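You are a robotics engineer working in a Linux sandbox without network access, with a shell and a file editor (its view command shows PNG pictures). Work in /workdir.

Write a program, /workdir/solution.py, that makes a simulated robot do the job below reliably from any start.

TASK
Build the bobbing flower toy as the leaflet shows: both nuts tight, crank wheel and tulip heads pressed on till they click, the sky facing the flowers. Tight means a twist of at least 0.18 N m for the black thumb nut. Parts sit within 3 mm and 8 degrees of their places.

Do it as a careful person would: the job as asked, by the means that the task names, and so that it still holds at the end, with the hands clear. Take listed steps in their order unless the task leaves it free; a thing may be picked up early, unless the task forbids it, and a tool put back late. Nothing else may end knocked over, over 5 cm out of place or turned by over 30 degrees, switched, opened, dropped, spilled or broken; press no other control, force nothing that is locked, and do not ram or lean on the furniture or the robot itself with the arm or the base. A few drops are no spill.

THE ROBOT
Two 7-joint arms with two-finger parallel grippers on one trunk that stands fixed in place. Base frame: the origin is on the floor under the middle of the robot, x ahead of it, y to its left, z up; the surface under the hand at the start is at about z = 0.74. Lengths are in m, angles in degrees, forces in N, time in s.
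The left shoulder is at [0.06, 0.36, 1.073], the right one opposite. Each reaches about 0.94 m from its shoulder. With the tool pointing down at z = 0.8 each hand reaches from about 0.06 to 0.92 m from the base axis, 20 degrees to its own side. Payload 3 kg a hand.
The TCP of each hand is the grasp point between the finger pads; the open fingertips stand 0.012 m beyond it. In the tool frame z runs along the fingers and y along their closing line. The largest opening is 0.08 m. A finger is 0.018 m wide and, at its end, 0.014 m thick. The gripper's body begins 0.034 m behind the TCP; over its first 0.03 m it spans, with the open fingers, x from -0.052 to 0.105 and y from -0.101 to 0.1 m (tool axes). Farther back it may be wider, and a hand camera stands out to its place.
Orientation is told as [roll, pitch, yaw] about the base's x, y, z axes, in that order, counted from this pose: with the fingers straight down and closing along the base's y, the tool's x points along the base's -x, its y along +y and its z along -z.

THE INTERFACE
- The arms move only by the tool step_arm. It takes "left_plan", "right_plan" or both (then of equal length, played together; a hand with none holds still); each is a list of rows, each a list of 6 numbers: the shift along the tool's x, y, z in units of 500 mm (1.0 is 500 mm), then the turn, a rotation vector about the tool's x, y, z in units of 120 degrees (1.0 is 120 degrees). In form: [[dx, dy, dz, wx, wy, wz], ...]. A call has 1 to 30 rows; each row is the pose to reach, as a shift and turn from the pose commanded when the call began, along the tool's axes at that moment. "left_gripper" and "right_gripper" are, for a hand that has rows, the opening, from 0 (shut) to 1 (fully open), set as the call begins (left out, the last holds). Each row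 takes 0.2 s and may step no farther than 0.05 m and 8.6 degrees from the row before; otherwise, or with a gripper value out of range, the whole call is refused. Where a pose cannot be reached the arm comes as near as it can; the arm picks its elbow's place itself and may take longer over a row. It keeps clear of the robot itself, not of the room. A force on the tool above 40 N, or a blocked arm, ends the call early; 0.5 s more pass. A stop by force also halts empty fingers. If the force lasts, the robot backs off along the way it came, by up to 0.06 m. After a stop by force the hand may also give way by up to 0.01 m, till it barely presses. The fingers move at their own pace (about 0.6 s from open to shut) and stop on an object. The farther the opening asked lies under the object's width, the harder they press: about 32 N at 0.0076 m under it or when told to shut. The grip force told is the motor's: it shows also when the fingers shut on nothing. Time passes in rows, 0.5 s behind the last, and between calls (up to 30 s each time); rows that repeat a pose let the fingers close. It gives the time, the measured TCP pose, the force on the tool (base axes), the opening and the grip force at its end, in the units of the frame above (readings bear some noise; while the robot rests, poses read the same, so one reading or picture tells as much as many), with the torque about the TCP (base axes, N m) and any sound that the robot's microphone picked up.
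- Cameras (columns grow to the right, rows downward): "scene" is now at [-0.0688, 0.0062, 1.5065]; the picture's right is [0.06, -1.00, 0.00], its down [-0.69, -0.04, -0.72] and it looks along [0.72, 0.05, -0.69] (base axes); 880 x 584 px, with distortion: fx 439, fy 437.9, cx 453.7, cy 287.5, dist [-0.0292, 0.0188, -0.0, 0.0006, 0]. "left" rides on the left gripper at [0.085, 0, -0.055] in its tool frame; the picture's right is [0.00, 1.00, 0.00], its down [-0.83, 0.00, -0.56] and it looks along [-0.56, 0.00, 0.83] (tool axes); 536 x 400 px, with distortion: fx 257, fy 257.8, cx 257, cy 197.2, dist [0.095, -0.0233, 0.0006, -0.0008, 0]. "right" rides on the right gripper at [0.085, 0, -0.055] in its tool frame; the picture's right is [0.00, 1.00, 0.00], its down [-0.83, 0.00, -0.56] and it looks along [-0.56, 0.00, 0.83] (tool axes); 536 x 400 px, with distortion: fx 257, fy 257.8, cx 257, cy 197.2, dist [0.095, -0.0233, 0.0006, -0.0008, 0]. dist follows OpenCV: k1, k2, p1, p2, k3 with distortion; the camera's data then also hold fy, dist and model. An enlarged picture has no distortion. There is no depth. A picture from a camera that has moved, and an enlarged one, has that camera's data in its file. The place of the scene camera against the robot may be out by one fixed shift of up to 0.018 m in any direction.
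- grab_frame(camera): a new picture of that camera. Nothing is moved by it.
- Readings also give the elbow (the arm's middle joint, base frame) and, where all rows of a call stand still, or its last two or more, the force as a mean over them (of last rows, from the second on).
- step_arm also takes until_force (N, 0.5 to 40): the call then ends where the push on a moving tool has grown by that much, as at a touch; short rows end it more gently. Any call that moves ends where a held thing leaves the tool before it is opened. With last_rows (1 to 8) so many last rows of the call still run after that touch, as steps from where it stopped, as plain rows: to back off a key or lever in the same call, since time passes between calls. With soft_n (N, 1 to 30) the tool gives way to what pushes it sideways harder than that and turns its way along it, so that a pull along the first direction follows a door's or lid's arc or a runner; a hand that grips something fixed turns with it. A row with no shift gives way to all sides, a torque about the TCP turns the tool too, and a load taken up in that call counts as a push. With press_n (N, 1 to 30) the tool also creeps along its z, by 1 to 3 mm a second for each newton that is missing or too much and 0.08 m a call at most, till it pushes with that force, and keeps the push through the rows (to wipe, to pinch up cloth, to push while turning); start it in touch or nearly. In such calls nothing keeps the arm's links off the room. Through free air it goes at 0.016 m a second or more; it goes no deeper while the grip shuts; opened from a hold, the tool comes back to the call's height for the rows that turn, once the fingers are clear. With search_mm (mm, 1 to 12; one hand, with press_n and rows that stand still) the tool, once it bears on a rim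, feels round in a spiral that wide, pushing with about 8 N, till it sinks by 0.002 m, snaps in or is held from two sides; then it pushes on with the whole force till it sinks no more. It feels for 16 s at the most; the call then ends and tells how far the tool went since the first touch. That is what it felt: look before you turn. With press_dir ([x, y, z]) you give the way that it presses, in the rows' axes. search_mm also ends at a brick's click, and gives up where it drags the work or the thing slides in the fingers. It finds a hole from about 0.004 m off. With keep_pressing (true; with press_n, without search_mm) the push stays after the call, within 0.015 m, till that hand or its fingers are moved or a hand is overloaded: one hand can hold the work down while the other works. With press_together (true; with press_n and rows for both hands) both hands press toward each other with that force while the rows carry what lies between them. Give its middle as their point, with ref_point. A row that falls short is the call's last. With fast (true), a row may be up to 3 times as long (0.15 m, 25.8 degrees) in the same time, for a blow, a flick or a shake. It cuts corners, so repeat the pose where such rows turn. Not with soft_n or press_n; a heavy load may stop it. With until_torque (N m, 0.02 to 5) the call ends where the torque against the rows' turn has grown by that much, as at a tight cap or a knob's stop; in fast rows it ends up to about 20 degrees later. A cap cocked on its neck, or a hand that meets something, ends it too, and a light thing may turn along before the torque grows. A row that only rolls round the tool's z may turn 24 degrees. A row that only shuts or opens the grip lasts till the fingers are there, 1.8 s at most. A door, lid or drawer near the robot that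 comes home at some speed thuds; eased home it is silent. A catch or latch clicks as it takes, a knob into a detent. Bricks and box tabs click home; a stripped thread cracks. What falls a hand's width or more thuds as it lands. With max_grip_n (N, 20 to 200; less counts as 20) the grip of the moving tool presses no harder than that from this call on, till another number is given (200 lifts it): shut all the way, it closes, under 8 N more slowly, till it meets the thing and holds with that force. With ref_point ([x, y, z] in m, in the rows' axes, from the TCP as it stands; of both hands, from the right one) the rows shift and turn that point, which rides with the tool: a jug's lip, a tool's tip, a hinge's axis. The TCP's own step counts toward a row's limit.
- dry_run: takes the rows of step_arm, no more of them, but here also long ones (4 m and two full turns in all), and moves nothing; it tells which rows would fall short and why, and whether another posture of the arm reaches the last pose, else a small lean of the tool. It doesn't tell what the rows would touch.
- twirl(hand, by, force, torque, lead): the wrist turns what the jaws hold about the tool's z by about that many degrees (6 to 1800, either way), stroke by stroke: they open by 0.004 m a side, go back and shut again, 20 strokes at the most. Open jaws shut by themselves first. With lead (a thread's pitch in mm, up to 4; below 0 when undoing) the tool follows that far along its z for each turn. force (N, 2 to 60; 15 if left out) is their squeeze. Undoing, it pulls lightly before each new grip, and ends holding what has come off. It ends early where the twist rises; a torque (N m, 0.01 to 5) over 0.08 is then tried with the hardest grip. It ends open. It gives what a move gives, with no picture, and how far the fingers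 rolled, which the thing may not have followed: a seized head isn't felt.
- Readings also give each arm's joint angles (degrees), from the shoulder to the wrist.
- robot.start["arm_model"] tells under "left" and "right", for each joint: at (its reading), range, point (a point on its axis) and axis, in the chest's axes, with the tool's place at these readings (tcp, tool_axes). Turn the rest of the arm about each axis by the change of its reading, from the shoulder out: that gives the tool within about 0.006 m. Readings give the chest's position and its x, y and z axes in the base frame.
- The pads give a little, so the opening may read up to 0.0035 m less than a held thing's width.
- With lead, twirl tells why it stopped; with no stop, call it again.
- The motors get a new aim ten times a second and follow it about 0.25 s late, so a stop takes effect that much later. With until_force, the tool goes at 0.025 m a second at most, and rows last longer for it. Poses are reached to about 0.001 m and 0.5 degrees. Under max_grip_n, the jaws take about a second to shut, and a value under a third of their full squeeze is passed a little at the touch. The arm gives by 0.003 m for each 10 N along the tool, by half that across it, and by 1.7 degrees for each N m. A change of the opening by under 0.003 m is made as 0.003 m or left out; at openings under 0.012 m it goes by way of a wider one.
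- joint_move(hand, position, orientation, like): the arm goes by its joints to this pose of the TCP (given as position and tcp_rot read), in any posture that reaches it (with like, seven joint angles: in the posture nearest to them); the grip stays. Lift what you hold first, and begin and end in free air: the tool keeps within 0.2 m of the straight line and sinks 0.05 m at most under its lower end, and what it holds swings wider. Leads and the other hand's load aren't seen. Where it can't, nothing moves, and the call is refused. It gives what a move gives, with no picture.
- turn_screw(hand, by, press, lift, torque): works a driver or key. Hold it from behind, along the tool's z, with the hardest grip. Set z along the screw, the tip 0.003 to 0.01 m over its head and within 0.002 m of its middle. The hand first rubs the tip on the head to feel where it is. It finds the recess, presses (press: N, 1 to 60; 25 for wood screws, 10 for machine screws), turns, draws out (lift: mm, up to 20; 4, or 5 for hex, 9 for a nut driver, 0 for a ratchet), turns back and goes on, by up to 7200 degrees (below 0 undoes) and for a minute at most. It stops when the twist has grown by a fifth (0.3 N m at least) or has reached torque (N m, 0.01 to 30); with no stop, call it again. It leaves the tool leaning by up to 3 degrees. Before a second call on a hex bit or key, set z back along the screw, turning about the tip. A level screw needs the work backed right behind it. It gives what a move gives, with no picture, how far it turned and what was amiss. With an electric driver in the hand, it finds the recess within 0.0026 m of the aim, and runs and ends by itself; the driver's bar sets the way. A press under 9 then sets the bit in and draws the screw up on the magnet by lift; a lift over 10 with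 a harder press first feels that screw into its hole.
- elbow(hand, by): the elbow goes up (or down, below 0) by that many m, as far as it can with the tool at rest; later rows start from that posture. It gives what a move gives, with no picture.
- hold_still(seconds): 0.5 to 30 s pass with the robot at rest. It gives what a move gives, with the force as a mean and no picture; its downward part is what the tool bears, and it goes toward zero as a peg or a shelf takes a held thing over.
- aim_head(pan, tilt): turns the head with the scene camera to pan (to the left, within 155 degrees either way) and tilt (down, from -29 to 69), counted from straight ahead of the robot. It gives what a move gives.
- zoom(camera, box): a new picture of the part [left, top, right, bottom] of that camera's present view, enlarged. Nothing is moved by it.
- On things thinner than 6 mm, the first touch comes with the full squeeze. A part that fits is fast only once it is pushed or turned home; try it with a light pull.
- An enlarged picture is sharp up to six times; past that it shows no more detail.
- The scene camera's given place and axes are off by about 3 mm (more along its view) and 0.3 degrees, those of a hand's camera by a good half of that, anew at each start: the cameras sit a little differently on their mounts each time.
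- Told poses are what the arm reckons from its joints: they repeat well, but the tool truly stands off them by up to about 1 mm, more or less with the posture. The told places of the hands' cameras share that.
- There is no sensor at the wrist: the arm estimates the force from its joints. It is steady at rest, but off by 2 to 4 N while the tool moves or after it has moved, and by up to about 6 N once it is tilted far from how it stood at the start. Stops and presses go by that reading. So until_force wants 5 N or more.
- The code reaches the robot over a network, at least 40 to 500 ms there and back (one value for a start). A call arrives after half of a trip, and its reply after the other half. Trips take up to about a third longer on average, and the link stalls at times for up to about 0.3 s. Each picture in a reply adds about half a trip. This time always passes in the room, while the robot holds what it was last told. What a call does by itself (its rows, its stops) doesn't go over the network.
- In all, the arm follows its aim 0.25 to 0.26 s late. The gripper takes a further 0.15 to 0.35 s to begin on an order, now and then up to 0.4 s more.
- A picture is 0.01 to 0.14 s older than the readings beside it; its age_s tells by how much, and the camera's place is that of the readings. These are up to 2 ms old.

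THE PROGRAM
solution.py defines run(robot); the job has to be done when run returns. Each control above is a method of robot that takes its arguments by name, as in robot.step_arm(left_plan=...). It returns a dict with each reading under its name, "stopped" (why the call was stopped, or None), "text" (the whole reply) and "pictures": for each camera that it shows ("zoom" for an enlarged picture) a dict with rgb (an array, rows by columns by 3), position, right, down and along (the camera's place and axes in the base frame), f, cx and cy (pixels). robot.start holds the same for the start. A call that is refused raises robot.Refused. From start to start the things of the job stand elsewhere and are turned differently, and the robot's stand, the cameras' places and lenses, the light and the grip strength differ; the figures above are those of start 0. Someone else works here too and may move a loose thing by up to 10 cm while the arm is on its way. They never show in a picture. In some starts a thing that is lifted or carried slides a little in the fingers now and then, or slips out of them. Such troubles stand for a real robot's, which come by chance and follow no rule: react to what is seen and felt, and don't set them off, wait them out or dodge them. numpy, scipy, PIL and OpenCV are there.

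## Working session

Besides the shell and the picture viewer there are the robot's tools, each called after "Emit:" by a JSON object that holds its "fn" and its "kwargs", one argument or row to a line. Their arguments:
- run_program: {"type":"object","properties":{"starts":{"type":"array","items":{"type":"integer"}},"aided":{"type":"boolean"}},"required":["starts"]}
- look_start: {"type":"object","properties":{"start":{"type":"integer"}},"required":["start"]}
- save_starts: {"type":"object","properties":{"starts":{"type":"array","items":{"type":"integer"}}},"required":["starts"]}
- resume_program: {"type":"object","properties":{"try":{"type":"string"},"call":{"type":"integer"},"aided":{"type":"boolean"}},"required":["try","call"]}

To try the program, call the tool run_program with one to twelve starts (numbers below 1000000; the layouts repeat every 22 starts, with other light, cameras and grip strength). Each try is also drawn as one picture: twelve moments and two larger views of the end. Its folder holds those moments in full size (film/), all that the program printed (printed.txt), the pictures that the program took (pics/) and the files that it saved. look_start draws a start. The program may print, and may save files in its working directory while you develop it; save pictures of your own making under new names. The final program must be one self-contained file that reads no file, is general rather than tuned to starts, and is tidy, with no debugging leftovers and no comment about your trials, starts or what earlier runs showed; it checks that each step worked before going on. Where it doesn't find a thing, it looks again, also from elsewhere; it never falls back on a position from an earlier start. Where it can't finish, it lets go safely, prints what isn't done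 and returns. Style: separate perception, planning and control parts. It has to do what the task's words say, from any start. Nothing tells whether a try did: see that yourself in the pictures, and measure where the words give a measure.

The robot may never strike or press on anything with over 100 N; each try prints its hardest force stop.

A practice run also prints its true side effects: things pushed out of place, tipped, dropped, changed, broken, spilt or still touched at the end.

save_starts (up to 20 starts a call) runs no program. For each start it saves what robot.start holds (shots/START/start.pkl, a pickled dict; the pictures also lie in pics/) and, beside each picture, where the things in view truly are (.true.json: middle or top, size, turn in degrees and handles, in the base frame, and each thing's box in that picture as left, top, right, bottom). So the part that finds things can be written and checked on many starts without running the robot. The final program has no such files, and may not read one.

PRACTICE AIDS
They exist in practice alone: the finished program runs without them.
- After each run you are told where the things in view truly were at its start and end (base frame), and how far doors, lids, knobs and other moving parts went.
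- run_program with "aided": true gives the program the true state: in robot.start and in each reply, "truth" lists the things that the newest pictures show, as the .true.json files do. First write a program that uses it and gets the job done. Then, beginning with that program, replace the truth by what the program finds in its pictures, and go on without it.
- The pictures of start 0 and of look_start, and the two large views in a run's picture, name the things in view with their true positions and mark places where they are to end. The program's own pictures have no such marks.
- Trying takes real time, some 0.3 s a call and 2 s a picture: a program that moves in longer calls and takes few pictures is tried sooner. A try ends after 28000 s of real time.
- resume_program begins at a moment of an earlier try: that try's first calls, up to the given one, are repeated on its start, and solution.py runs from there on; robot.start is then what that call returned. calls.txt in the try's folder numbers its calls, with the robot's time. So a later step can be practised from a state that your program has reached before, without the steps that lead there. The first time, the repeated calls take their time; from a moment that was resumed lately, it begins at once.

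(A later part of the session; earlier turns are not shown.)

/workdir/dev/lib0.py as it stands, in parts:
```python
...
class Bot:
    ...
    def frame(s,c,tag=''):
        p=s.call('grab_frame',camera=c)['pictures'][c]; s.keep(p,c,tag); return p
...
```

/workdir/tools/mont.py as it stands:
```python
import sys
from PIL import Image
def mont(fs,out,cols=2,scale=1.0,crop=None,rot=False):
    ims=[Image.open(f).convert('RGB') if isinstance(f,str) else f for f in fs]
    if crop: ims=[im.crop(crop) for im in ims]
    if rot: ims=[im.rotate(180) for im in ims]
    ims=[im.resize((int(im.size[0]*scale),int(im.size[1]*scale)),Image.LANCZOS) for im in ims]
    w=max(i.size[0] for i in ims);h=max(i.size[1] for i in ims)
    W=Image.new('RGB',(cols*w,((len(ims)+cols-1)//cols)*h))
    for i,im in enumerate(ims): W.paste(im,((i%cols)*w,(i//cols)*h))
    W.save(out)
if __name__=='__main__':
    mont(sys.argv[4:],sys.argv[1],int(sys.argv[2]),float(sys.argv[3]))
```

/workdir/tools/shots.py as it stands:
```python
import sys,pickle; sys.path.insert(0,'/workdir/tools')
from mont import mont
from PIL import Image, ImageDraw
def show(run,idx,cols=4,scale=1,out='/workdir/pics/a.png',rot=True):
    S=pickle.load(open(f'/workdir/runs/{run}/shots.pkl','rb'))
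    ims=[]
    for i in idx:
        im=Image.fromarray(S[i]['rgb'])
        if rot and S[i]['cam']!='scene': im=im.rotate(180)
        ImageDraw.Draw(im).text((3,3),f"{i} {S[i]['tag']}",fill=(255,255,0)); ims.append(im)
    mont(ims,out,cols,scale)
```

View /workdir/pics/a.png

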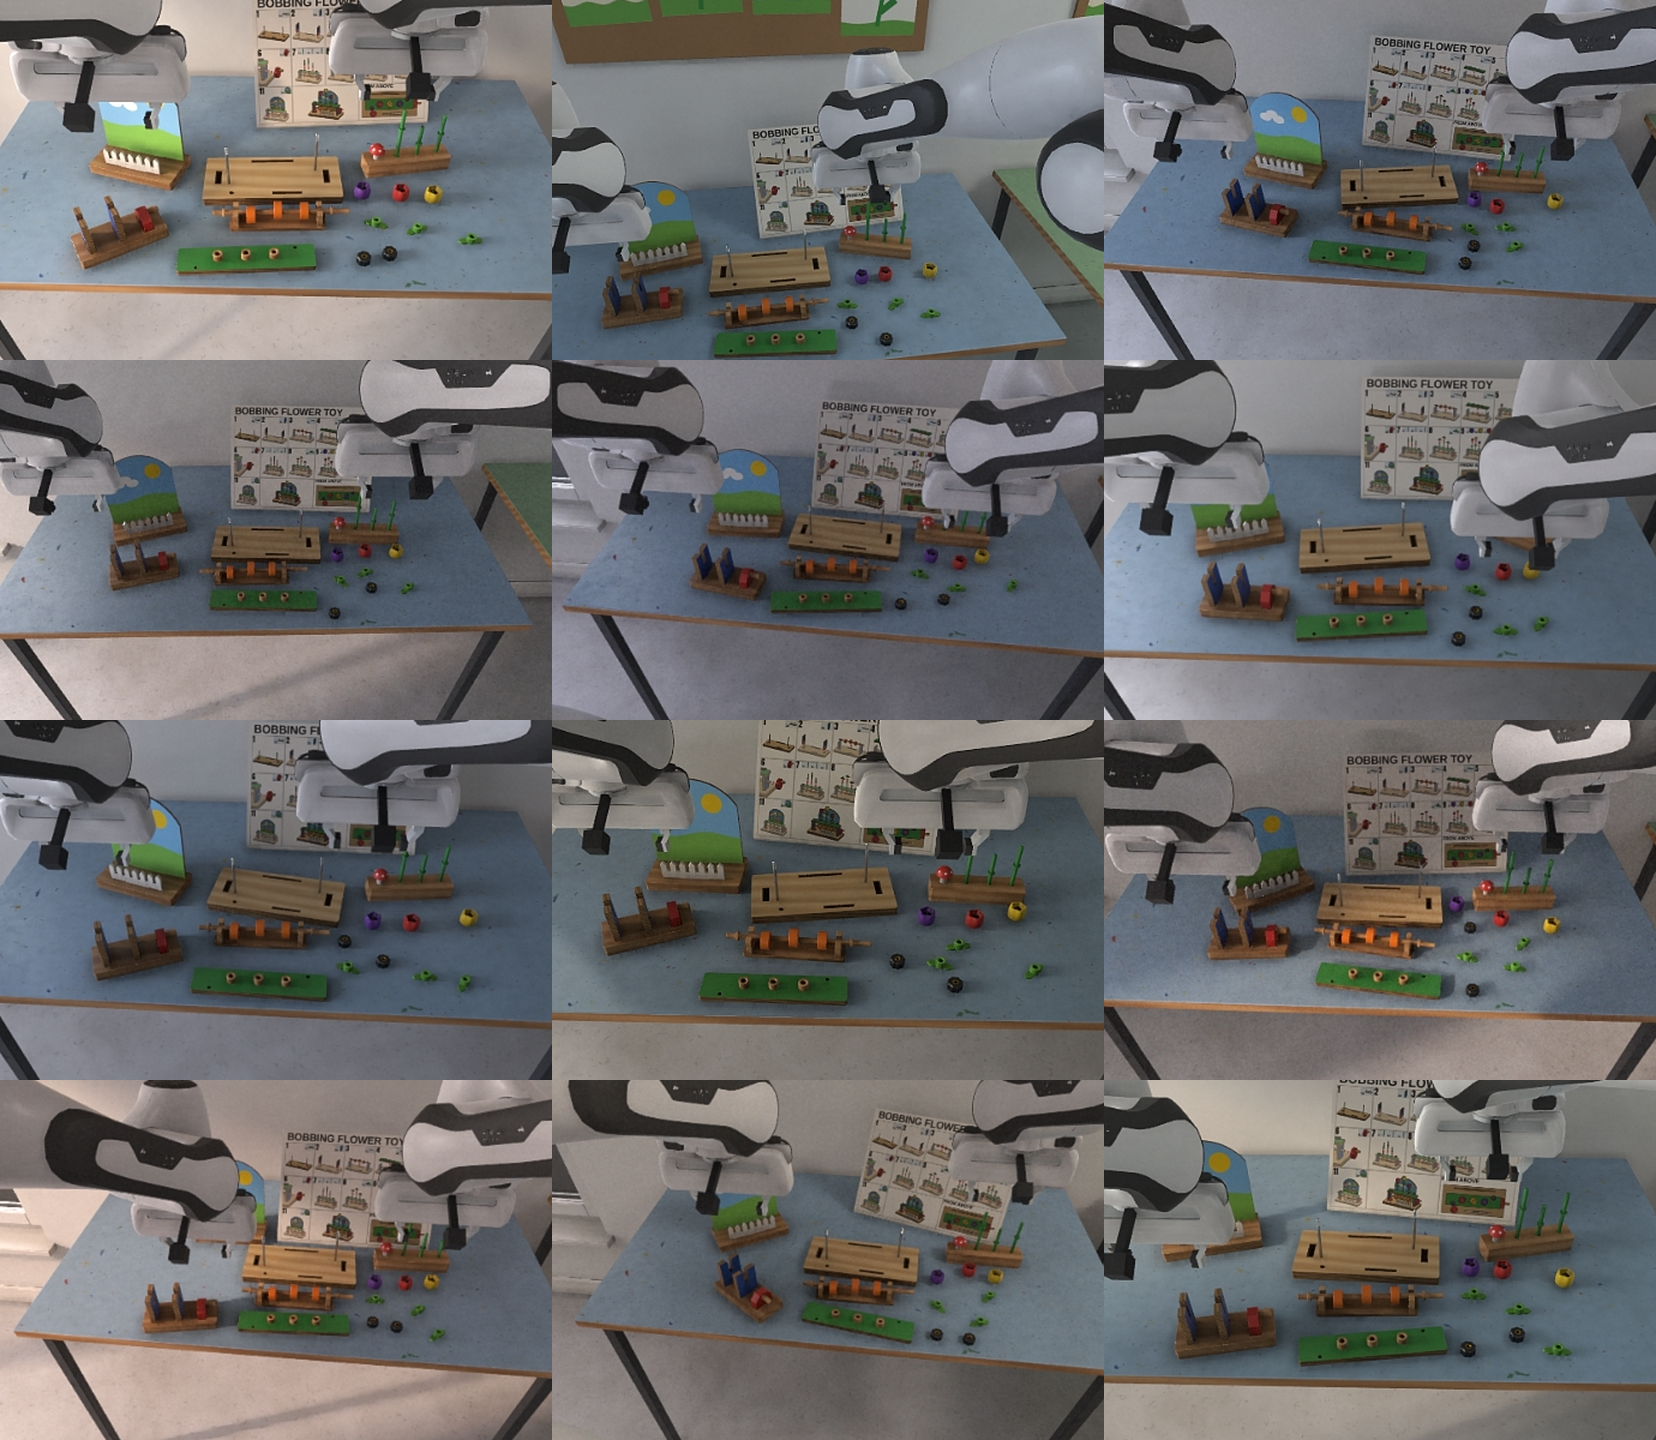

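```bash
cd /workdir && python -c "
import sys; sys.path.insert(0,'tools')
from shots import show
show('007_start0',[0,2,5,6,14,17],3,1,'pics/a.png')
import json,numpy as np
for i in range(22):
    T=json.load(open(f'shots/{i}/pics/000_scene.true.json'))['things']
    d={t['name']:t for t in T}
    o=[]
    for n in ('crank toy base','camshaft','white fence','sky board'):
        t=d.get(n)
        if not t: o.append(n[:5]+' -'); continue
        a=np.radians(t['yaw']); c=np.array(t['centre'][:2])
        pd=abs((c-[.06,.36])@[-np.sin(a),np.cos(a)])
        o.append(f\"{n[:5]} {c[0]:.3f} {c[1]:.3f} {t['yaw']:.0f}\"+(f' pd {pd:.3f}' if n[0] in 'ws' else ''))
    print(i,' | '.join(o))
"
```

```text
0 crank 0.785 0.074 -91 | camsh 0.658 0.033 99 | white 0.805 0.370 -97 pd 0.738 | sky b 0.867 0.363 -97 pd 0.801
1 crank 0.789 0.051 -88 | camsh 0.671 0.030 103 | white 0.809 0.355 -106 pd 0.721 | sky b 0.868 0.337 -106 pd 0.783
2 crank 0.798 0.036 -90 | camsh 0.655 0.039 102 | white 0.859 0.311 -78 pd 0.771 | sky b 0.919 0.324 -78 pd 0.833
3 crank 0.803 0.027 -81 | camsh 0.659 0.028 93 | white 0.826 0.336 -102 pd 0.754 | sky b 0.887 0.323 -102 pd 0.817
4 crank 0.793 0.020 -93 | camsh 0.672 0.051 101 | white 0.853 0.350 -71 pd 0.747 | sky b 0.912 0.370 -71 pd 0.809
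5 crank 0.814 0.054 -94 | camsh 0.677 0.070 101 | white 0.817 0.333 -88 pd 0.756 | sky b 0.880 0.335 -88 pd 0.819
6 crank 0.812 0.073 -83 | camsh 0.663 0.025 101 | white 0.826 0.361 -72 pd 0.729 | sky b 0.885 0.380 -72 pd 0.791
7 crank 0.815 0.050 -98 | camsh 0.684 0.069 100 | white 0.827 0.370 -107 pd 0.731 | sky b 0.886 0.351 -107 pd 0.793
8 crank 0.816 0.042 -83 | camsh 0.662 0.080 97 | white 0.852 0.313 -93 pd 0.793 | sky b 0.914 0.310 -93 pd 0.855
9 crank 0.807 0.042 -91 | camsh 0.675 0.051 92 | white 0.835 0.306 -57 pd 0.621 | sky b 0.887 0.340 -57 pd 0.683
10 crank 0.786 0.044 -91 | camsh 0.663 0.043 100 | white 0.895 0.253 -90 pd 0.835 | sky b 0.958 0.254 -90 pd 0.898
11 crank 0.787 0.040 -94 | camsh 0.663 0.043 100 | white 0.856 0.351 -58 pd 0.670 | sky b 0.908 0.384 -58 pd 0.732
12 crank 0.814 0.049 -93 | camsh 0.677 0.038 102 | white 0.846 0.373 -75 pd 0.763 | sky b 0.906 0.389 -75 pd 0.825
13 crank 0.772 0.043 -90 | camsh 0.643 0.043 105 | white 0.859 0.328 -56 pd 0.645 | sky b 0.911 0.363 -56 pd 0.707
14 crank 0.795 0.068 -101 | camsh 0.663 0.043 100 | white 0.811 0.393 -100 pd 0.734 | sky b 0.872 0.382 -100 pd 0.796
15 crank 0.814 0.069 -88 | camsh 0.672 0.085 100 | white 0.813 0.377 -76 pd 0.735 | sky b 0.873 0.392 -76 pd 0.797
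16 crank 0.827 0.067 -74 | camsh 0.668 0.037 105 | white 0.846 0.351 -60 pd 0.676 | sky b 0.899 0.382 -60 pd 0.738
17 crank 0.798 0.051 -95 | camsh 0.669 0.029 94 | white 0.817 0.381 -114 pd 0.683 | sky b 0.873 0.355 -114 pd 0.745
18 crank 0.801 0.064 -85 | camsh 0.647 0.062 92 | white 0.824 0.363 -77 pd 0.745 | sky b 0.884 0.377 -77 pd 0.807
19 crank 0.807 0.045 -85 | camsh 0.671 0.035 105 | white 0.850 0.343 -116 pd 0.717 | sky b 0.906 0.316 -116 pd 0.780
20 crank 0.830 0.059 -82 | camsh 0.689 0.034 106 | white 0.864 0.357 -101 pd 0.790 | sky b 0.925 0.345 -101 pd 0.852
21 crank 0.786 0.041 -88 | camsh 0.663 0.043 100 | white 0.846 0.364 -126 pd 0.634 | sky b 0.897 0.327 -126 pd 0.697
```

View /workdir/pics/a.png

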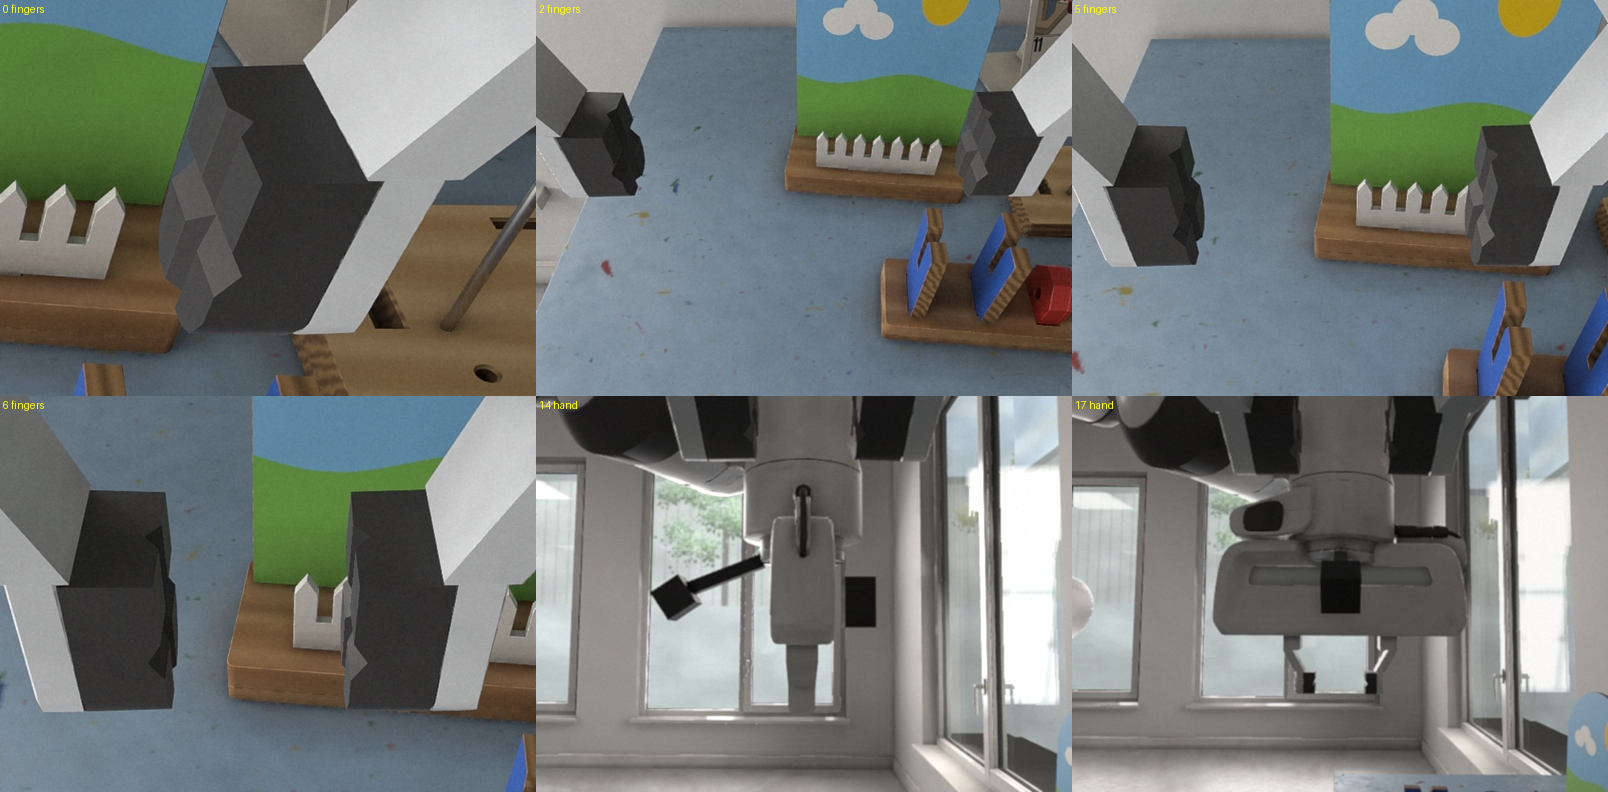

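```bash
mkdir -p /workdir/src && cd /workdir && cat > src/10_geometry.py <<'EOF'
"""Builds the bobbing flower toy as its leaflet shows.

The file has six parts: geometry, the shapes of the things, perception, planning, control and the job.
Poses are 4 x 4 matrices in the robot's base frame, in metres; shapes are written in millimetres.
"""
import itertools

import cv2
import numpy as np
from scipy.spatial.transform import Rotation

# ======================================================================================================
# Geometry
# ======================================================================================================

MM = 0.001
X, Y, Z = np.eye(3)
TABLE = 0.74


def unit(v):
    v = np.asarray(v, float)
    return v / np.maximum(np.linalg.norm(v, axis=-1, keepdims=True), 1e-12)


def norm(v):
    return float(np.linalg.norm(v))


def wrap(angle):
    return (angle + 180.0) % 360.0 - 180.0


def angle_between(a, b):
    return float(np.degrees(np.arccos(np.clip(unit(a) @ unit(b), -1, 1))))


def heading(v):
    return float(np.degrees(np.arctan2(v[1], v[0])))


def shift(*offset):
    T = np.eye(4)
    T[:3, 3] = np.ravel(offset)
    return T


def turn(axis, degrees):
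    """A turn about an axis through the origin."""
    T = np.eye(4)
    T[:3, :3] = cv2.Rodrigues(unit(axis) * np.radians(degrees))[0]
    return T


def turn_about(point, rotation):
    """The same turn, about a point."""
    return shift(point) @ rotation @ shift(-np.asarray(point))


def turn_onto(a, b):
    """The smallest turn that takes the direction a to the direction b."""
    axis = np.cross(a, b)
    if norm(axis) < 1e-9:
        axis = np.cross(a, X if abs(unit(a)[0]) < 0.9 else Y)
    return turn(axis, angle_between(a, b))


def turn_vector(T):
    """The rotation vector of a pose, in degrees."""
    return Rotation.from_matrix(T[:3, :3]).as_rotvec(degrees=True)


def twist(six):
    """The pose for a shift and a rotation vector in radians."""
    return shift(six[:3]) @ turn(six[3:], np.degrees(norm(six[3:])))


def inverse(T):
    out = np.eye(4)
    out[:3, :3] = T[:3, :3].T
    out[:3, 3] = -T[:3, :3].T @ T[:3, 3]
    return out


def apply(T, points):
    return np.asarray(points, float) @ T[:3, :3].T + T[:3, 3]


def at(T):
    return T[:3, 3].copy()


def at_mm(x, y, z):
    return shift(x * MM, y * MM, z * MM)


def grid(*axes):
    return np.array(list(itertools.product(*axes)), float)


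def steps(low, high, step):
    return np.linspace(low, high, int(round((high - low) / step)) + 1)
EOF
cat > src/20_shapes.py <<'EOF'


# ======================================================================================================
# Shapes
# ======================================================================================================

(CLOTH, WOOD, DARK, GREEN, BLUE, ORANGE, RED, YELLOW, PURPLE, WHITE, AZURE, PLAIN) = range(12)


class Loft:
    """A surface spanned by rings of equally many points (mm), with one paint for each band between two rings."""

    def __init__(self, rings, paints, place=None, inlay=False):
        rings = np.asarray(rings, float) * MM
        if place is not None:
            rings = apply(place, rings)
        bands, n = len(rings) - 1, rings.shape[1]
        ahead = np.roll(rings, -1, axis=1)
        self.quads = np.stack([rings[:-1], ahead[:-1], ahead[1:], rings[1:]], axis=2).reshape(-1, 4, 3)
        self.paint = np.repeat(np.broadcast_to(paints, bands), n)
        self.inlay = inlay
        face = np.arange(bands * n).reshape(bands, n)
        rimmed = np.vstack([-np.ones((1, n), int), face, -np.ones((1, n), int)])
        self.edges = np.vstack([np.stack([rings, ahead], axis=2).reshape(-1, 2, 3),
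                                np.stack([rings[:-1], rings[1:]], axis=2).reshape(-1, 2, 3)])
        self.sides = np.vstack([np.stack([rimmed[:-1], rimmed[1:]], axis=2).reshape(-1, 2),
                                np.stack([np.roll(face, 1, axis=1), face], axis=2).reshape(-1, 2)])


class Shape:
    """Several lofts as one rigid thing: faces and edges to look for, boxes and points to keep clear of."""

    def __init__(self, *lofts):
        firsts = np.cumsum([0] + [len(loft.quads) for loft in lofts])
        self.quads = np.vstack([loft.quads for loft in lofts])
        self.paint = np.concatenate([loft.paint for loft in lofts])
        self.inlay = np.concatenate([np.full(len(loft.quads), loft.inlay) for loft in lofts])
        self.normal = unit(np.cross(self.quads[:, 2] - self.quads[:, 0], self.quads[:, 3] - self.quads[:, 1]))
        self.centre = self.quads.mean(axis=1)
        self.edges = np.vstack([loft.edges for loft in lofts])
        self.sides = np.vstack([np.where(loft.sides < 0, -1, loft.sides + first)
                                for loft, first in zip(lofts, firsts)])
        solid = [loft.quads.reshape(-1, 3) for loft in lofts if not loft.inlay]
        self.boxes = np.array([[points.min(axis=0), points.max(axis=0)] for points in solid])
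        self.corners = grid(*zip(self.boxes[:, 0].min(axis=0), self.boxes[:, 1].max(axis=0)))
        self.middle = self.corners.mean(axis=0)
        self.radius = norm(self.corners[0] - self.middle)
        self._cloud = None

    @property
    def cloud(self):
        """Points on the surface, about 3 mm apart."""
        if self._cloud is None:
            patches = []
            for a, b, c, d in self.quads[~self.inlay]:
                s = np.linspace(0, 1, 2 + int(max(norm(b - a), norm(c - d)) / 0.003))[:, None, None]
                t = np.linspace(0, 1, 2 + int(max(norm(d - a), norm(c - b)) / 0.003))[None, :, None]
                patches.append(((a + (b - a) * s) * (1 - t) + (d + (c - d) * s) * t).reshape(-1, 3))
            points = np.vstack(patches)
            outermost_first = points[np.argsort(-np.linalg.norm(points - self.middle, axis=1))]
            kept = np.unique(np.round(outermost_first / 0.003).astype(int), axis=0, return_index=True)[1]
            self._cloud = outermost_first[kept]
        return self._cloud


def ring(outline, z):
    outline = np.asarray(outline, float)
    return np.column_stack([outline, np.broadcast_to(z, len(outline))])


def circle(radius, n=24, centre=(0, 0)):
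    a = np.arange(n) * 2 * np.pi / n
    radius = np.asarray(radius, float) * 2 / (1 + np.cos(np.pi / n))
    return np.column_stack([radius * np.cos(a), radius * np.sin(a)]) + centre


def rectangle(length, width, centre=(0, 0), rounding=0.0):
    arc = np.radians([0, 30, 60, 90] if rounding else [0])
    points = [(sx * (length / 2 - rounding) + rounding * np.cos(a + k * np.pi / 2),
               sy * (width / 2 - rounding) + rounding * np.sin(a + k * np.pi / 2))
              for k, (sx, sy) in enumerate([(1, 1), (-1, 1), (-1, -1), (1, -1)]) for a in arc]
    return np.array(points) + centre


def prism(outline, low, high, paints, place=None):
    """A star-shaped, counter-clockwise outline drawn out along z; paints are for bottom, side and top."""
    hub = np.broadcast_to(np.mean(outline, axis=0), np.shape(outline))
    return Loft([ring(hub, low), ring(outline, low), ring(outline, high), ring(hub, high)], paints, place)


def lathe(profile, paints, place=None, n=24):
    """A body of revolution from (radius, z) pairs that run outward along the bottom, up, and back in."""
    return Loft([ring(circle(r, n), z) for r, z in profile], paints, place)


def inlay(outline, z, paint, place=None):
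    """A patch, such as the mouth of a hole, that shows through the face just above it."""
    hub = np.broadcast_to(np.mean(outline, axis=0), np.shape(outline))
    return Loft([ring(outline, z), ring(hub, z)], paint, place, inlay=True)


ALONG_X = turn(Y, 90) @ turn(Z, 90)   # takes an outline's x, y to y, z and draws it out along x
UPRIGHT = turn(X, 90)                 # takes an outline's x, y to x, z and draws it out along -y
EOF
cat > src/30_vision.py <<'EOF'


# ======================================================================================================
# Perception
# ======================================================================================================

class Palette:
    """Tells for each colour how likely it is to be each of the paints, after balancing on the table's colour."""

    # paint: (log red over green, log blue over green, log brightness over the table's), and their spreads
    SAMPLES = [
        (CLOTH, (-0.20, 0.15, 0.0), (0.09, 0.09, 0.6)),
        (WOOD, (0.28, -0.35, 0.0), (0.13, 0.14, 0.5)),
        (DARK, (0.0, 0.0, -1.2), (0.2, 0.2, 0.45)),
        (GREEN, (-0.6, -0.7, -0.3), (0.25, 0.25, 0.6)),
        (BLUE, (-0.6, 0.7, -0.1), (0.2, 0.2, 0.6)),
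        (ORANGE, (0.7, -0.9, 0.0), (0.15, 0.3, 0.5)),
        (RED, (1.0, 0.0, -0.2), (0.3, 0.15, 0.6)),
        (YELLOW, (0.15, -1.3, 0.1), (0.12, 0.4, 0.6)),
        (PURPLE, (0.5, 0.9, -0.4), (0.2, 0.3, 0.6)),
        (WHITE, (0.0, 0.0, 0.4), (0.07, 0.07, 0.45)),
        (AZURE, (-0.4, 0.25, 0.35), (0.09, 0.09, 0.4)),
    ]

    def __init__(self, cloth):
        levels = np.arange(64) * 4 + 1.5
        colours = np.stack(np.meshgrid(levels, levels, levels, indexing="ij"), axis=-1).reshape(-1, 3)
        reference = np.exp([self.SAMPLES[0][1][0], 0, self.SAMPLES[0][1][1]])
        features = self.features(colours * (reference / np.asarray(cloth) * 100))
        odds = np.zeros((PLAIN + 1, len(colours)), np.float32)
        for paint, mean, spread in self.SAMPLES:
            far = (((features - mean) / spread) ** 2).sum(axis=1)
            odds[paint] += (1 + far / 10) ** -6.5 / np.prod(spread)
        self.table = odds / (odds.sum(axis=0) + 0.02)

    @staticmethod
    def features(rgb):
        r, g, b = np.log(rgb.T + 6.0)
        return np.column_stack([r - g, b - g, np.log(rgb.mean(axis=1) + 6.0) - np.log(106.0)])

    def chance(self, paint, rgb):
        level = np.clip(rgb, 0, 255).astype(np.int32) >> 2
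        return self.table[paint, (level[..., 0] << 12) + (level[..., 1] << 6) + level[..., 2]]


class View:
    """One picture with its camera, and the hands as they stood in it."""

    def __init__(self, picture, camera, palette, correction, slack, hands):
        self.rgb = cv2.GaussianBlur(np.asarray(picture["rgb"], np.float32), (0, 0), 0.7)
        self.size = np.array(self.rgb.shape[1::-1])
        self.origin = np.asarray(picture["position"], float) + correction
        self.axes = np.array([picture["right"], picture["down"], picture["along"]], float)
        self.focal = float(picture["f"])
        self.middle = np.array([picture["cx"], picture["cy"]], float)
        self.camera, self.palette, self.slack, self.hands = camera, palette, slack, hands

    def project(self, points):
        local = (points - self.origin) @ self.axes.T
        depth = np.maximum(local[..., 2], 1e-3)
        return local[..., :2] * (self.focal / depth[..., None]) + self.middle, depth

    def rays(self, pixels):
        """Directions through the pixels, scaled to unit depth."""
        flat = (np.asarray(pixels, float) - self.middle) / self.focal
        return flat @ self.axes[:2] + self.axes[2]

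    def on_level(self, pixels, z):
        rays = self.rays(pixels)
        return self.origin + rays * ((z - self.origin[2]) / np.minimum(rays[..., 2:], -1e-6))

    def shows(self, pixels, margin=3):
        return np.all((pixels > margin) & (pixels < self.size - 1 - margin), axis=-1)

    def colours(self, pixels):
        return cv2.remap(self.rgb, pixels.astype(np.float32), None, cv2.INTER_LINEAR, borderMode=cv2.BORDER_REPLICATE)

    def chances(self, paint):
        return self.palette.chance(paint, self.rgb)


def cast(view, placed, pixels):
    """Depth, paint and owner of what each pixel would show of the placed shapes; -1 where it shows none."""
    depth, paint, owner = np.full(len(pixels), np.inf), np.full(len(pixels), -1), np.full(len(pixels), -1)
    rays = view.rays(pixels)
    for index, (shape, T) in enumerate(placed):
        eye, local = apply(inverse(T), view.origin), rays @ T[:3, :3]
        toward = shape.middle - eye
        along = unit(local) @ toward
        near = np.flatnonzero((toward @ toward - along ** 2 < shape.radius ** 2) & (along > -shape.radius))
        faces = np.flatnonzero(((shape.centre - eye) * shape.normal).sum(axis=1) < -1e-9)
        if not len(near) or not len(faces):
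            continue
        spokes = shape.quads[faces] - eye
        planes = np.cross(spokes, np.roll(spokes, -1, axis=1))
        inside = np.ones((len(near), len(faces)), bool)
        for k in range(4):
            inside &= local[near] @ planes[:, k].T <= 1e-15
        ray, face = np.nonzero(inside)
        ray, face = near[ray], faces[face]
        slope = np.minimum((local[ray] * shape.normal[face]).sum(axis=1), -1e-9)
        far = ((shape.centre[face] - eye) * shape.normal[face]).sum(axis=1) / slope
        far = far + shape.inlay[face] * 0.0015 / slope
        order = np.argsort(-far)
        order = order[far[order] < depth[ray[order]]]
        depth[ray[order]], paint[ray[order]], owner[ray[order]] = far[order], shape.paint[face[order]], index
    return depth, paint, owner


class Outline:
    """Points on the visible paint borders of a shape, with their normals in the picture pointing away from it."""

    def __init__(self, view, shape, T, others=(), count=160):
        eye = apply(inverse(T), view.origin)
        front = np.append(((shape.centre - eye) * shape.normal).sum(axis=1) < 0, False)[shape.sides]
        paints = np.append(shape.paint, -1)[shape.sides]
        ends, depth = view.project(apply(T, shape.edges))
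        border = (front[:, 0] != front[:, 1]) | (front[:, 0] & (paints[:, 0] != paints[:, 1]))
        length = np.linalg.norm(ends[:, 1] - ends[:, 0], axis=1) * (border & (depth.min(axis=1) > 0.01))
        total = np.cumsum(np.minimum(length, 3000))
        marks = np.arange(0.5, total[-1], 2.0)
        edge = np.searchsorted(total, marks)
        part = 1 - (total[edge] - marks) / np.minimum(length[edge], 3000)
        points = shape.edges[edge, 0] + (shape.edges[edge, 1] - shape.edges[edge, 0]) * part[:, None]
        pixels, depth = view.project(apply(T, points))
        chosen = np.flatnonzero(view.shows(pixels, 5))
        chosen = chosen[::1 + len(chosen) // (2 * count)]
        edge, part, points, pixels, depth = (a[chosen] for a in (edge, part, points, pixels, depth))
        normal = unit(ends[edge, 1] - ends[edge, 0]) @ [[0, 1], [-1, 0]]
        probes = np.vstack([pixels - 0.4 * normal, pixels + 0.4 * normal])
        far, paint, owner = (a.reshape(2, -1) for a in cast(view, [(shape, T), *others], probes))
        inner = np.argmin(np.where(owner == 0, far, np.inf), axis=0)
        each = np.arange(len(edge))
        own, other = paint[inner, each], paint[1 - inner, each]
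        good = (owner[inner, each] == 0) & (own != other) & (own != PLAIN) & (far.min(axis=0) > depth - 0.004)
        good &= (owner[1 - inner, each] == 0) | (far[1 - inner, each] > depth - 0.001)
        self.edge, self.part, self.points = edge[good], part[good], points[good]
        self.pixels, self.depth = pixels[good], depth[good]
        self.normal = (normal * (1 - 2 * inner)[:, None])[good]
        self.own, self.other = own[good], np.where(other == PLAIN, -1, other)[good]

    def match(self, view, reach):
        """How far along its normal each point's border lies in the picture, and how plain the evidence is."""
        if not len(self.points):
            return np.zeros(0), np.zeros(0)
        span = int(np.clip(reach * view.focal / np.median(self.depth), 2, 70))
        offsets = np.arange(-span - 3, span + 4)
        rgb = view.colours(self.pixels[:, None] + offsets[None, :, None] * self.normal[:, None])
        own = view.palette.chance(self.own[:, None], rgb)
        other = view.palette.chance(self.other[:, None], rgb)
        leaving = (own[:, :-6] + own[:, 1:-5] - own[:, 5:-1] - own[:, 6:]) / 2
        entering = (other[:, 5:-1] + other[:, 6:] - other[:, :-6] - other[:, 1:-5]) / 2
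        evidence = np.clip(np.where(self.other[:, None] < 0, leaving, 0.6 * leaving + 0.4 * entering), 0, 1)
        root = np.sqrt(rgb + 4)
        slope = np.linalg.norm(root[:, 2:] - root[:, :-2], axis=2)
        before, here, after = slope[:, 1:-3], slope[:, 2:-2], slope[:, 3:-1]
        peak = (here >= before) & (here >= after)
        score = peak * evidence * np.sqrt(here) * np.exp(-(offsets[3:-3] / (span + 1.0)) ** 2)
        best = (np.arange(len(score)), score.argmax(axis=1))
        fine = (after[best] - before[best]) / np.maximum(2 * (2 * here[best] - before[best] - after[best]), 1e-6)
        strength = peak[best] * np.clip(evidence[best] * 2, 0, 1) * np.clip(here[best] / 0.4, 0, 1)
        return offsets[3:-3][best[1]] + np.clip(fine, -0.5, 0.5), strength


class Guess:
    """A shape's pose as far as it is known: it may be off by these spreads (mm, degrees) in the given frame."""

    def __init__(self, shape, pose, frame, spread):
        self.shape, self.first, self.frame = shape, pose, frame
        self.spread = np.maximum(spread, 1e-3) * np.array([MM] * 3 + [np.pi / 180] * 3)
        self.change = np.zeros(6)
        self.support = self.points = 0

    @property
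    def pose(self):
        return self.frame @ twist(self.change) @ inverse(self.frame) @ self.first


def fit(guesses, views, others=(), reach=0.004):
    """Moves the guesses till their outlines lie on the borders in the views; each camera may shift by its slack.

    Each guess gets its support: the share of its outline that was found in the pictures."""
    cameras = sorted({view.camera for view in views})
    slots = {camera: 6 * len(guesses) + 3 * k for k, camera in enumerate(cameras)}
    slack = {view.camera: view.slack for view in views}
    spread = np.concatenate([guess.spread for guess in guesses] + [[slack[camera]] * 3 for camera in cameras])
    state = np.concatenate([guess.change for guess in guesses] + [np.zeros(3 * len(cameras))])
    origins = [view.origin for view in views]

    def take(state):
        for k, guess in enumerate(guesses):
            guess.change = state[6 * k:6 * k + 6]
        for view, origin in zip(views, origins):
            view.origin = origin + state[slots[view.camera]:][:3]

    def sight(reach):
        found = []
        for (k, guess), view in itertools.product(enumerate(guesses), views):
            rest = [(g.shape, g.pose) for g in guesses if g is not guess] + list(others) + view.hands
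            outline = Outline(view, guess.shape, guess.pose, rest)
            offset, strength = outline.match(view, reach)
            if len(offset):
                found.append((k, view, outline, outline.pixels + offset[:, None] * outline.normal, strength))
        return found

    def misfit(k, view, outline, targets):
        """Distances (m) of the outline's points from their borders, their noise, and their derivatives."""
        guess = guesses[k]
        points = apply(guess.pose, outline.points)
        pixels, depth = view.project(points)
        across = outline.normal @ view.axes[:2]
        across -= np.outer(((pixels - view.middle) * outline.normal).sum(axis=1) / view.focal, view.axes[2])
        levers = points - apply(guess.frame, guess.change[:3])
        rates = np.zeros((len(points), len(state)))
        rates[:, 6 * k:6 * k + 3] = across @ guess.frame[:3, :3]
        rates[:, 6 * k + 3:6 * k + 6] = np.cross(levers, across) @ guess.frame[:3, :3]
        rates[:, slots[view.camera]:slots[view.camera] + 3] = -across
        errors = ((pixels - targets) * outline.normal).sum(axis=1) * depth / view.focal
        return errors, np.hypot(0.5 * depth / view.focal, 0.00015), rates

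    ladder = [reach]
    while ladder[-1] > 0.0012:
        ladder.append(ladder[-1] * 0.6)
    for rung in [reach] + ladder + [0.0008]:
        found = sight(rung)
        for narrowing in (0.6, 0.35, 0.2, 0.2):
            normal, pull = np.diag(spread ** -2.0), -state / spread ** 2
            for k, view, outline, targets, strength in found:
                errors, noise, rates = misfit(k, view, outline, targets)
                width = np.maximum(rung * narrowing, 1.5 * noise)
                weights = strength / (1 + (errors / width) ** 2) ** 2 / np.maximum(noise, width / 3) ** 2
                weights *= min(1.0, 50 / len(errors))
                normal += rates.T @ (rates * weights[:, None])
                pull -= rates.T @ (errors * weights)
            state = state + np.linalg.solve(normal, pull)
            take(state)
    hits, counts = np.zeros(len(guesses)), np.zeros(len(guesses))
    for k, view, outline, targets, strength in found:
        errors, noise, _ = misfit(k, view, outline, targets)
        hits[k] += ((np.abs(errors) < 3 * noise) & (strength > 0.4)).sum()
        counts[k] += len(errors)
    for guess, hit, count in zip(guesses, hits, counts):
        guess.support, guess.points = hit / max(count, 20), int(count)
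    for view, origin in zip(views, origins):
        view.origin = origin
EOF
cat > dev/build.py <<'EOF'
"""usage: build.py [hook]  -> concatenates src/*.py into flower.py (importable) and solution.py (plus a dev hook)"""
import glob,sys
def text(): return ''.join(open(f).read() for f in sorted(glob.glob('/workdir/src/[0-9]*.py')))
if __name__=='__main__':
    t=text(); open('/workdir/dev/flower.py','w').write(t)
    if len(sys.argv)>1:
        for h in sys.argv[1:]:
            if h!='final': t+='\n\n'+open(f'/workdir/dev/{h}.py').read()
        open('/workdir/solution.py','w').write(t)
EOF
python - <<'EOF'
import pickle,numpy as np,json
S=pickle.load(open('/workdir/runs/007_start0/shots.pkl','rb'))
for s in S[:14:3]:
    p,R=s['pose']; print(s['cam'],np.round(R.T@(np.array(s['position'])-p)*1000,2), np.round(np.array([s['right'],s['down'],s['along']])@R,4).tolist(), s['f'],s['cx'],s['cy'],{k for k in s})
d=pickle.load(open('/workdir/shots/3/start.pkl','rb'))
print(d.keys()); print({k:v for k,v in d['pictures']['left'].items() if k!='rgb'}); print(d['arm_model']['left'])
EOF
```

```text
left [ 84.4   0.3 -54.1] [[-0.0004, 1.0, -0.0016], [-0.8262, -0.0012, -0.5635], [-0.5635, 0.0011, 0.8262]] 1047.9 763.1 -223.9 {'cam', 'cx', 'along', 'opening', 'f', 'age_s', 'right', 'pose', 'rgb', 'position', 'tag', 'cy', 'down'}
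left [ 84.4   0.3 -54.1] [[-0.0004, 1.0, -0.0016], [-0.8261, -0.0012, -0.5635], [-0.5635, 0.0011, 0.8261]] 1051.3 604.1 -227.9 {'cam', 'cx', 'along', 'opening', 'f', 'age_s', 'right', 'pose', 'rgb', 'position', 'tag', 'cy', 'down'}
left [ 84.4   0.3 -54.1] [[-0.0004, 1.0, -0.0016], [-0.8261, -0.0012, -0.5635], [-0.5635, 0.0011, 0.8261]] 860.6 267.7 -153.2 {'cam', 'cx', 'along', 'opening', 'f', 'age_s', 'right', 'pose', 'rgb', 'position', 'tag', 'cy', 'down'}
right [ 85.6   0.8 -54.9] [[0.0007, 1.0, -0.0009], [-0.8262, 0.0, -0.5633], [-0.5633, 0.0012, 0.8262]] 410.2 267.5 87.4 {'cam', 'cx', 'along', 'opening', 'f', 'age_s', 'right', 'pose', 'rgb', 'position', 'tag', 'cy', 'down'}
right [ 85.6   0.8 -54.9] [[0.0007, 1.0, -0.0009], [-0.8262, 0.0, -0.5633], [-0.5633, 0.0012, 0.8262]] 549.7 267.6 -19.9 {'cam', 'cx', 'along', 'opening', 'f', 'age_s', 'right', 'pose', 'rgb', 'position', 'tag', 'cy', 'down'}
dict_keys(['stopped', 'text', 'time', 'left_position', 'left_tcp_rot', 'left_contact_force', 'left_moment', 'left_opening', 'left_gripper_force', 'left_joint angles', 'left_elbow', 'right_position', 'right_tcp_rot', 'right_contact_force', 'right_moment', 'right_opening', 'right_gripper_force', 'right_joint angles', 'right_elbow', 'chest position', 'chest axes', 'head pan, tilt', 'pictures', 'arm_model'])
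{'position': array([0.4592, 0.3679, 1.0939]), 'right': array([7.0e-04, 1.0e+00, 1.5e-03]), 'down': array([ 0.8273, -0.0014,  0.5617]), 'along': array([ 0.5617,  0.0009, -0.8273]), 'f': 257.0, 'cx': 257.0, 'cy': 197.2, 'fy': 257.8, 'dist': array([ 0.095 , -0.0233,  0.0006, -0.0008,  0.    ]), 'model': 'radial', 'age_s': 0.035}
{'at': [-0.81, -8.59, -0.09, 133.28, -0.05, 55.31, -0.91], 'range': [[-164.0, 164.0], [-99.0, 99.0], [-164.0, 164.0], [6.0, 174.0], [-164.0, 164.0], [-33.0, 179.0], [-209.0, 119.0]], 'point': [[0.06, 0.36, 0.0], [0.06, 0.36, 0.0], [0.0128, 0.3593, 0.3125], [0.0944, 0.3606, 0.3248], [0.457, 0.3663, 0.174], [0.457, 0.3663, 0.174], [0.545, 0.3676, 0.067]], 'axis': [[0.0, 0.0, -1.0], [-0.0141, 0.9999, 0.0], [0.1493, 0.0021, -0.9888], [-0.0156, 0.9999, -0.0002], [-0.8221, -0.0127, 0.5692], [-0.0152, 0.9999, 0.0004], [0.0001, -0.0004, 1.0]], 'slides': [False, False, False, False, False, False, False], 'tcp': [0.545, 0.3677, -0.033], 'tool_axes': [[-1.0, 0.0007, 0.0001], [0.0007, 1.0, 0.0004], [-0.0001, 0.0004, -1.0]]}
```

```bash
cd /workdir && cat > dev/models0.py <<'EOF'
# parametrised models used for measuring dimensions
from flower import *
def finger(P):
    def sec(z,y0,y1,w): return ring([(w,y0),(w,y1),(-w,y1),(-w,y0)],z)
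    def hub(z,y): return ring([(0,y)]*4,z)
    pad=Loft([hub(P['z0'],5),sec(P['z0'],0,P['y0'],P['w0']),sec(P['z1'],0,P['y1'],P['w1']),hub(P['z1'],5)],DARK)
    tip=Loft([hub(P['z0'],12),sec(P['z0'],P['y0'],P['o0'],P['w0']),sec(P['z1'],P['y1'],P['o1'],P['w1']),hub(P['z1'],12)],WHITE)
    arm=Loft([hub(-24,20),sec(-24,17,26,10.5),sec(P['z0'],P['y0'],P['o0']+2,P['w0']),hub(P['z0'],12)],PLAIN)
    return Shape(pad,tip,arm)
finger.P=dict(z0=-5,z1=12,y0=10,y1=10,w0=9,w1=9,o0=14,o1=14)
def base(P):
    L=[prism(rectangle(P['L'],P['W'],rounding=P['r']),0,P['H'],WOOD)]
    z=P['H']-P['c']
    for s in(-1,1):
        L.append(inlay(rectangle(P['sw'],P['sl'],(s*P['su'],0)),z,DARK))
        L.append(lathe([(0,20),(3,20),(3,P['st']-1.5),(1.8,P['st']),(0,P['st'])],WHITE,at_mm(s*P['tu'],s*P['tv'],0),12))
    L.append(inlay(rectangle(P['fl'],P['fw'],(P['fu'],P['fv'])),z,DARK))
    L.append(inlay(rectangle(P['kl'],P['kw'],(0,P['kv'])),z,DARK))
    L.append(inlay(circle(P['hr'],16,(P['hu'],P['hv'])),z,DARK))
    return Shape(*L)
base.P=dict(L=290,W=132,r=6,H=20,c=1,sw=12.5,sl=40.5,su=115,tu=92,tv=20,st=117,fl=60.5,fw=6.6,fu=30,fv=-50,kl=90.5,kw=6.6,kv=52,hr=4.2,hu=-85,hv=-48)
def deck(P):
    L=[prism(rectangle(P['L'],P['W'],rounding=P['r']),0,P['H'],[WOOD,WOOD,GREEN])]
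    for s in(-1,1): L.append(inlay(circle(P['hr'],16,(s*P['tu'],s*P['tv'])),P['H'],DARK))
    for k in(-1,0,1):
        L.append(lathe([(P['R'],12),(P['R'],P['T']-.8),(P['R']-.8,P['T']),(P['b']+P['c'],P['T']),(P['b'],P['T']-P['c']),(P['b'],12),(0,12)],[WOOD]*4+[DARK]*2,at_mm(k*P['p'],0,0)))
    return Shape(*L)
deck.P=dict(L=256,W=56,r=5,H=12,hr=3.5,tu=92,tv=20,R=9,T=26,b=4.3,c=1.5,p=52)
def wall(P):
    w,n,t=P['W']/2,P['n']/2,P['t']/2
    L=[prism(rectangle(P['W'],P['nb']-P['sh'],(0,(P['nb']+P['sh'])/2)),-t,t,[BLUE,WOOD,BLUE],ALONG_X),prism(rectangle(P['tab'],P['sh'],(0,P['sh']/2)),-t,t,[BLUE,WOOD,BLUE],ALONG_X)]
    o=np.array([(n,P['nb']),(w,P['nb']),(w,P['H']),(n+P['cx'],P['H']),(n,P['H']-P['cz'])])
    L+=[prism(o,-t,t,[BLUE,WOOD,BLUE],ALONG_X),prism(o,-t,t,[BLUE,WOOD,BLUE],turn(Z,180)@ALONG_X)]
    return Shape(*L)
wall.P=dict(W=56,n=11,t=12,nb=48,sh=12,tab=40,H=86,cx=4,cz=4)
def camshaft(P):
    r=P['r']; A=ALONG_X
    L=[lathe([(0,-P['l']),(r-1,-P['l']),(r,1-P['l']),(r,P['m']-1),(r-1,P['m']),(0,P['m'])],WOOD,A,16)]
    for s in(-1,1): L.append(lathe([(0,-P['cw']/2),(P['cr'],-P['cw']/2),(P['cr'],P['cw']/2),(0,P['cw']/2)],WOOD,at_mm(s*P['cu'],0,0)@A))
    for k in(-1,0,1):
        R,h=P['R'],P['w']/2
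        L.append(lathe([(0,-h),(R-.8,-h),(R,.8-h),(R,h-.8),(R-.8,h),(0,h)],ORANGE,at_mm(k*P['p'],P[f'y{k+1}'],P[f'z{k+1}'])@A,32))
    return Shape(*L)
camshaft.P=dict(r=5,l=128,m=140,cw=4,cr=9.5,cu=106,R=18,w=16,p=52,y0=-4.3,z0=-2.5,y1=0,z1=5,y2=4.3,z2=-2.5)
EOF
cat > tools/ba.py <<'EOF'
import sys; sys.path.insert(0,'/workdir/dev'); sys.path.insert(0,'/workdir/tools')
from flower import *
from scipy.optimize import least_squares
from PIL import Image, ImageDraw
from mont import mont
def overlay(view,placed,reach=.001,scale=1,others=(),flip=None,text=''):
    im=np.clip(view.rgb,0,255).astype('u1'); im=cv2.resize(im,None,fx=scale,fy=scale,interpolation=cv2.INTER_CUBIC)
    for i,(sh,T) in enumerate(placed):
        o=Outline(view,sh,T,[p for j,p in enumerate(placed) if j!=i]+list(others)+view.hands,250)
        off,st=o.match(view,reach)
        for p,n,d,s in zip(o.pixels,o.normal,off,st):
            c=(0,255,0) if s>.4 and abs(d)<1.5 else (255,255,0) if s>.4 else (255,0,255)
            q=((p+.5)*scale-.5)*16
            cv2.circle(im,(int(q[0]),int(q[1])),14,c,-1,cv2.LINE_AA,4)
    if (view.axes[1]@Z>0 or view.axes[0]@Y>.3) if flip is None else flip: im=im[::-1,::-1]
    im=Image.fromarray(np.ascontiguousarray(im)); ImageDraw.Draw(im).text((3,3),text,fill=(255,255,0))
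    return im
def adjust(model,P,free,obs,extra0,setup,prior=None,reaches=(.002,.0012,.0008,.0006),others=lambda i:[],verbose=True):
    """obs: list of views; setup(extra)-> list over obs of (T_body, origin, axes). Fits params `free` and extra."""
    P=dict(P); x=np.r_[[P[k] for k in free],extra0].astype(float); x0=x.copy(); nf=len(free)
    def mk(x): return model(dict(P,**dict(zip(free,x[:nf]))))
    for reach in reaches:
        sh=mk(x); M=[]
        for i,(v,(T,o,ax)) in enumerate(zip(obs,setup(x[nf:]))):
            v.origin,v.axes=o,ax
            ol=Outline(v,sh,T,others(i)+v.hands,300); d,s=ol.match(v,reach); k=s>.4
            M.append((ol.edge[k],ol.part[k],(ol.pixels+d[:,None]*ol.normal)[k],ol.normal[k]))
        def res(x):
            sh=mk(x); r=[]
            for v,(T,o,ax),(e,t,q,n) in zip(obs,setup(x[nf:]),M):
                v.origin,v.axes=o,ax
                p,z=v.project(apply(T,sh.edges[e,0]+(sh.edges[e,1]-sh.edges[e,0])*t[:,None]))
                r.append(((p-q)*n).sum(1)*z/v.focal*1000/np.hypot(.1,400*z/v.focal))
            r.append((x[:nf]-x0[:nf])/2)
            if prior: r.append(prior(x[nf:]))
            return np.concatenate(r)
        s=least_squares(res,x,loss='cauchy',f_scale=max(1,reach*1500),max_nfev=12,diff_step=None,x_scale=1.0); x=s.x
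    r=res(x)
    if verbose: print('n',len(r),'median |r|',np.round(np.median(np.abs(r)),2),{k:round(float(v),2) for k,v in zip(free,x[:nf])})
    return dict(P,**dict(zip(free,x[:nf]))),x[nf:]
def six(e): return twist(np.r_[np.asarray(e[:3])*MM,np.radians(e[3:6])])
EOF
python dev/build.py && cat > /tmp/t1.py <<'EOF'
import sys; sys.path.insert(0,'/workdir/tools')
from ba import *
import models0 as m, pickle,time
S=pickle.load(open('/workdir/runs/007_start0/shots.pkl','rb'))
cl=np.median(S[2]['rgb'][50:200,250:400].reshape(-1,3),0); print(cl); pal=Palette(cl)
obs=[];meta=[]
for s in S[:14]:
    for side in(0,180):
        v=View(s,s['cam'],pal,np.zeros(3),.001,[]); p,R=s['pose']; T=np.eye(4); T[:3,:3]=R; T[:3,3]=p
        obs.append(v); meta.append((s['cam']=='right',T,s['opening'],side,v.axes.copy()))
CAM=np.array([85,0,-55.]); AX=np.array([[0,1,0],[-.8261,0,-.5635],[-.5635,0,.8261]])
def setup(e): return [(T@turn(Z,side)@shift(0,o/2,0),apply(T,(CAM+e[3*r:3*r+3])*MM),AX@T[:3,:3].T) for r,T,o,side,ax in meta]
t=time.time()
P,e=adjust(m.finger,m.finger.P,[],obs,np.zeros(6),setup,reaches=(.004,.003,.002)); print(e)
P,e=adjust(m.finger,m.finger.P,['z0','y0','y1','o0','o1','w0'],obs,e,setup); print(e,time.time()-t)
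sh=m.finger(P); st=setup(e)
mont([overlay(obs[2*i],[(sh,st[2*i][0]),(sh,st[2*i+1][0])]) for i in(0,1,2,6,9,13)],'/workdir/pics/a.png',3)
EOF
python /tmp/t1.py
```

```text
[112. 130. 145.]
n 3667 median |r| 3.48 {}
[-0.09706439 -0.85126802  2.18517787  2.4972137   0.46799984  0.39922705]
n 3176 median |r| 0.61 {'z0': -3.09, 'y0': 9.63, 'y1': 9.36, 'o0': 14.7, 'o1': 14.21, 'w0': 8.45}
[-0.68981865 -1.06484833  2.80181392  1.66623986  0.46311395  1.25552173] 2.333674907684326
```

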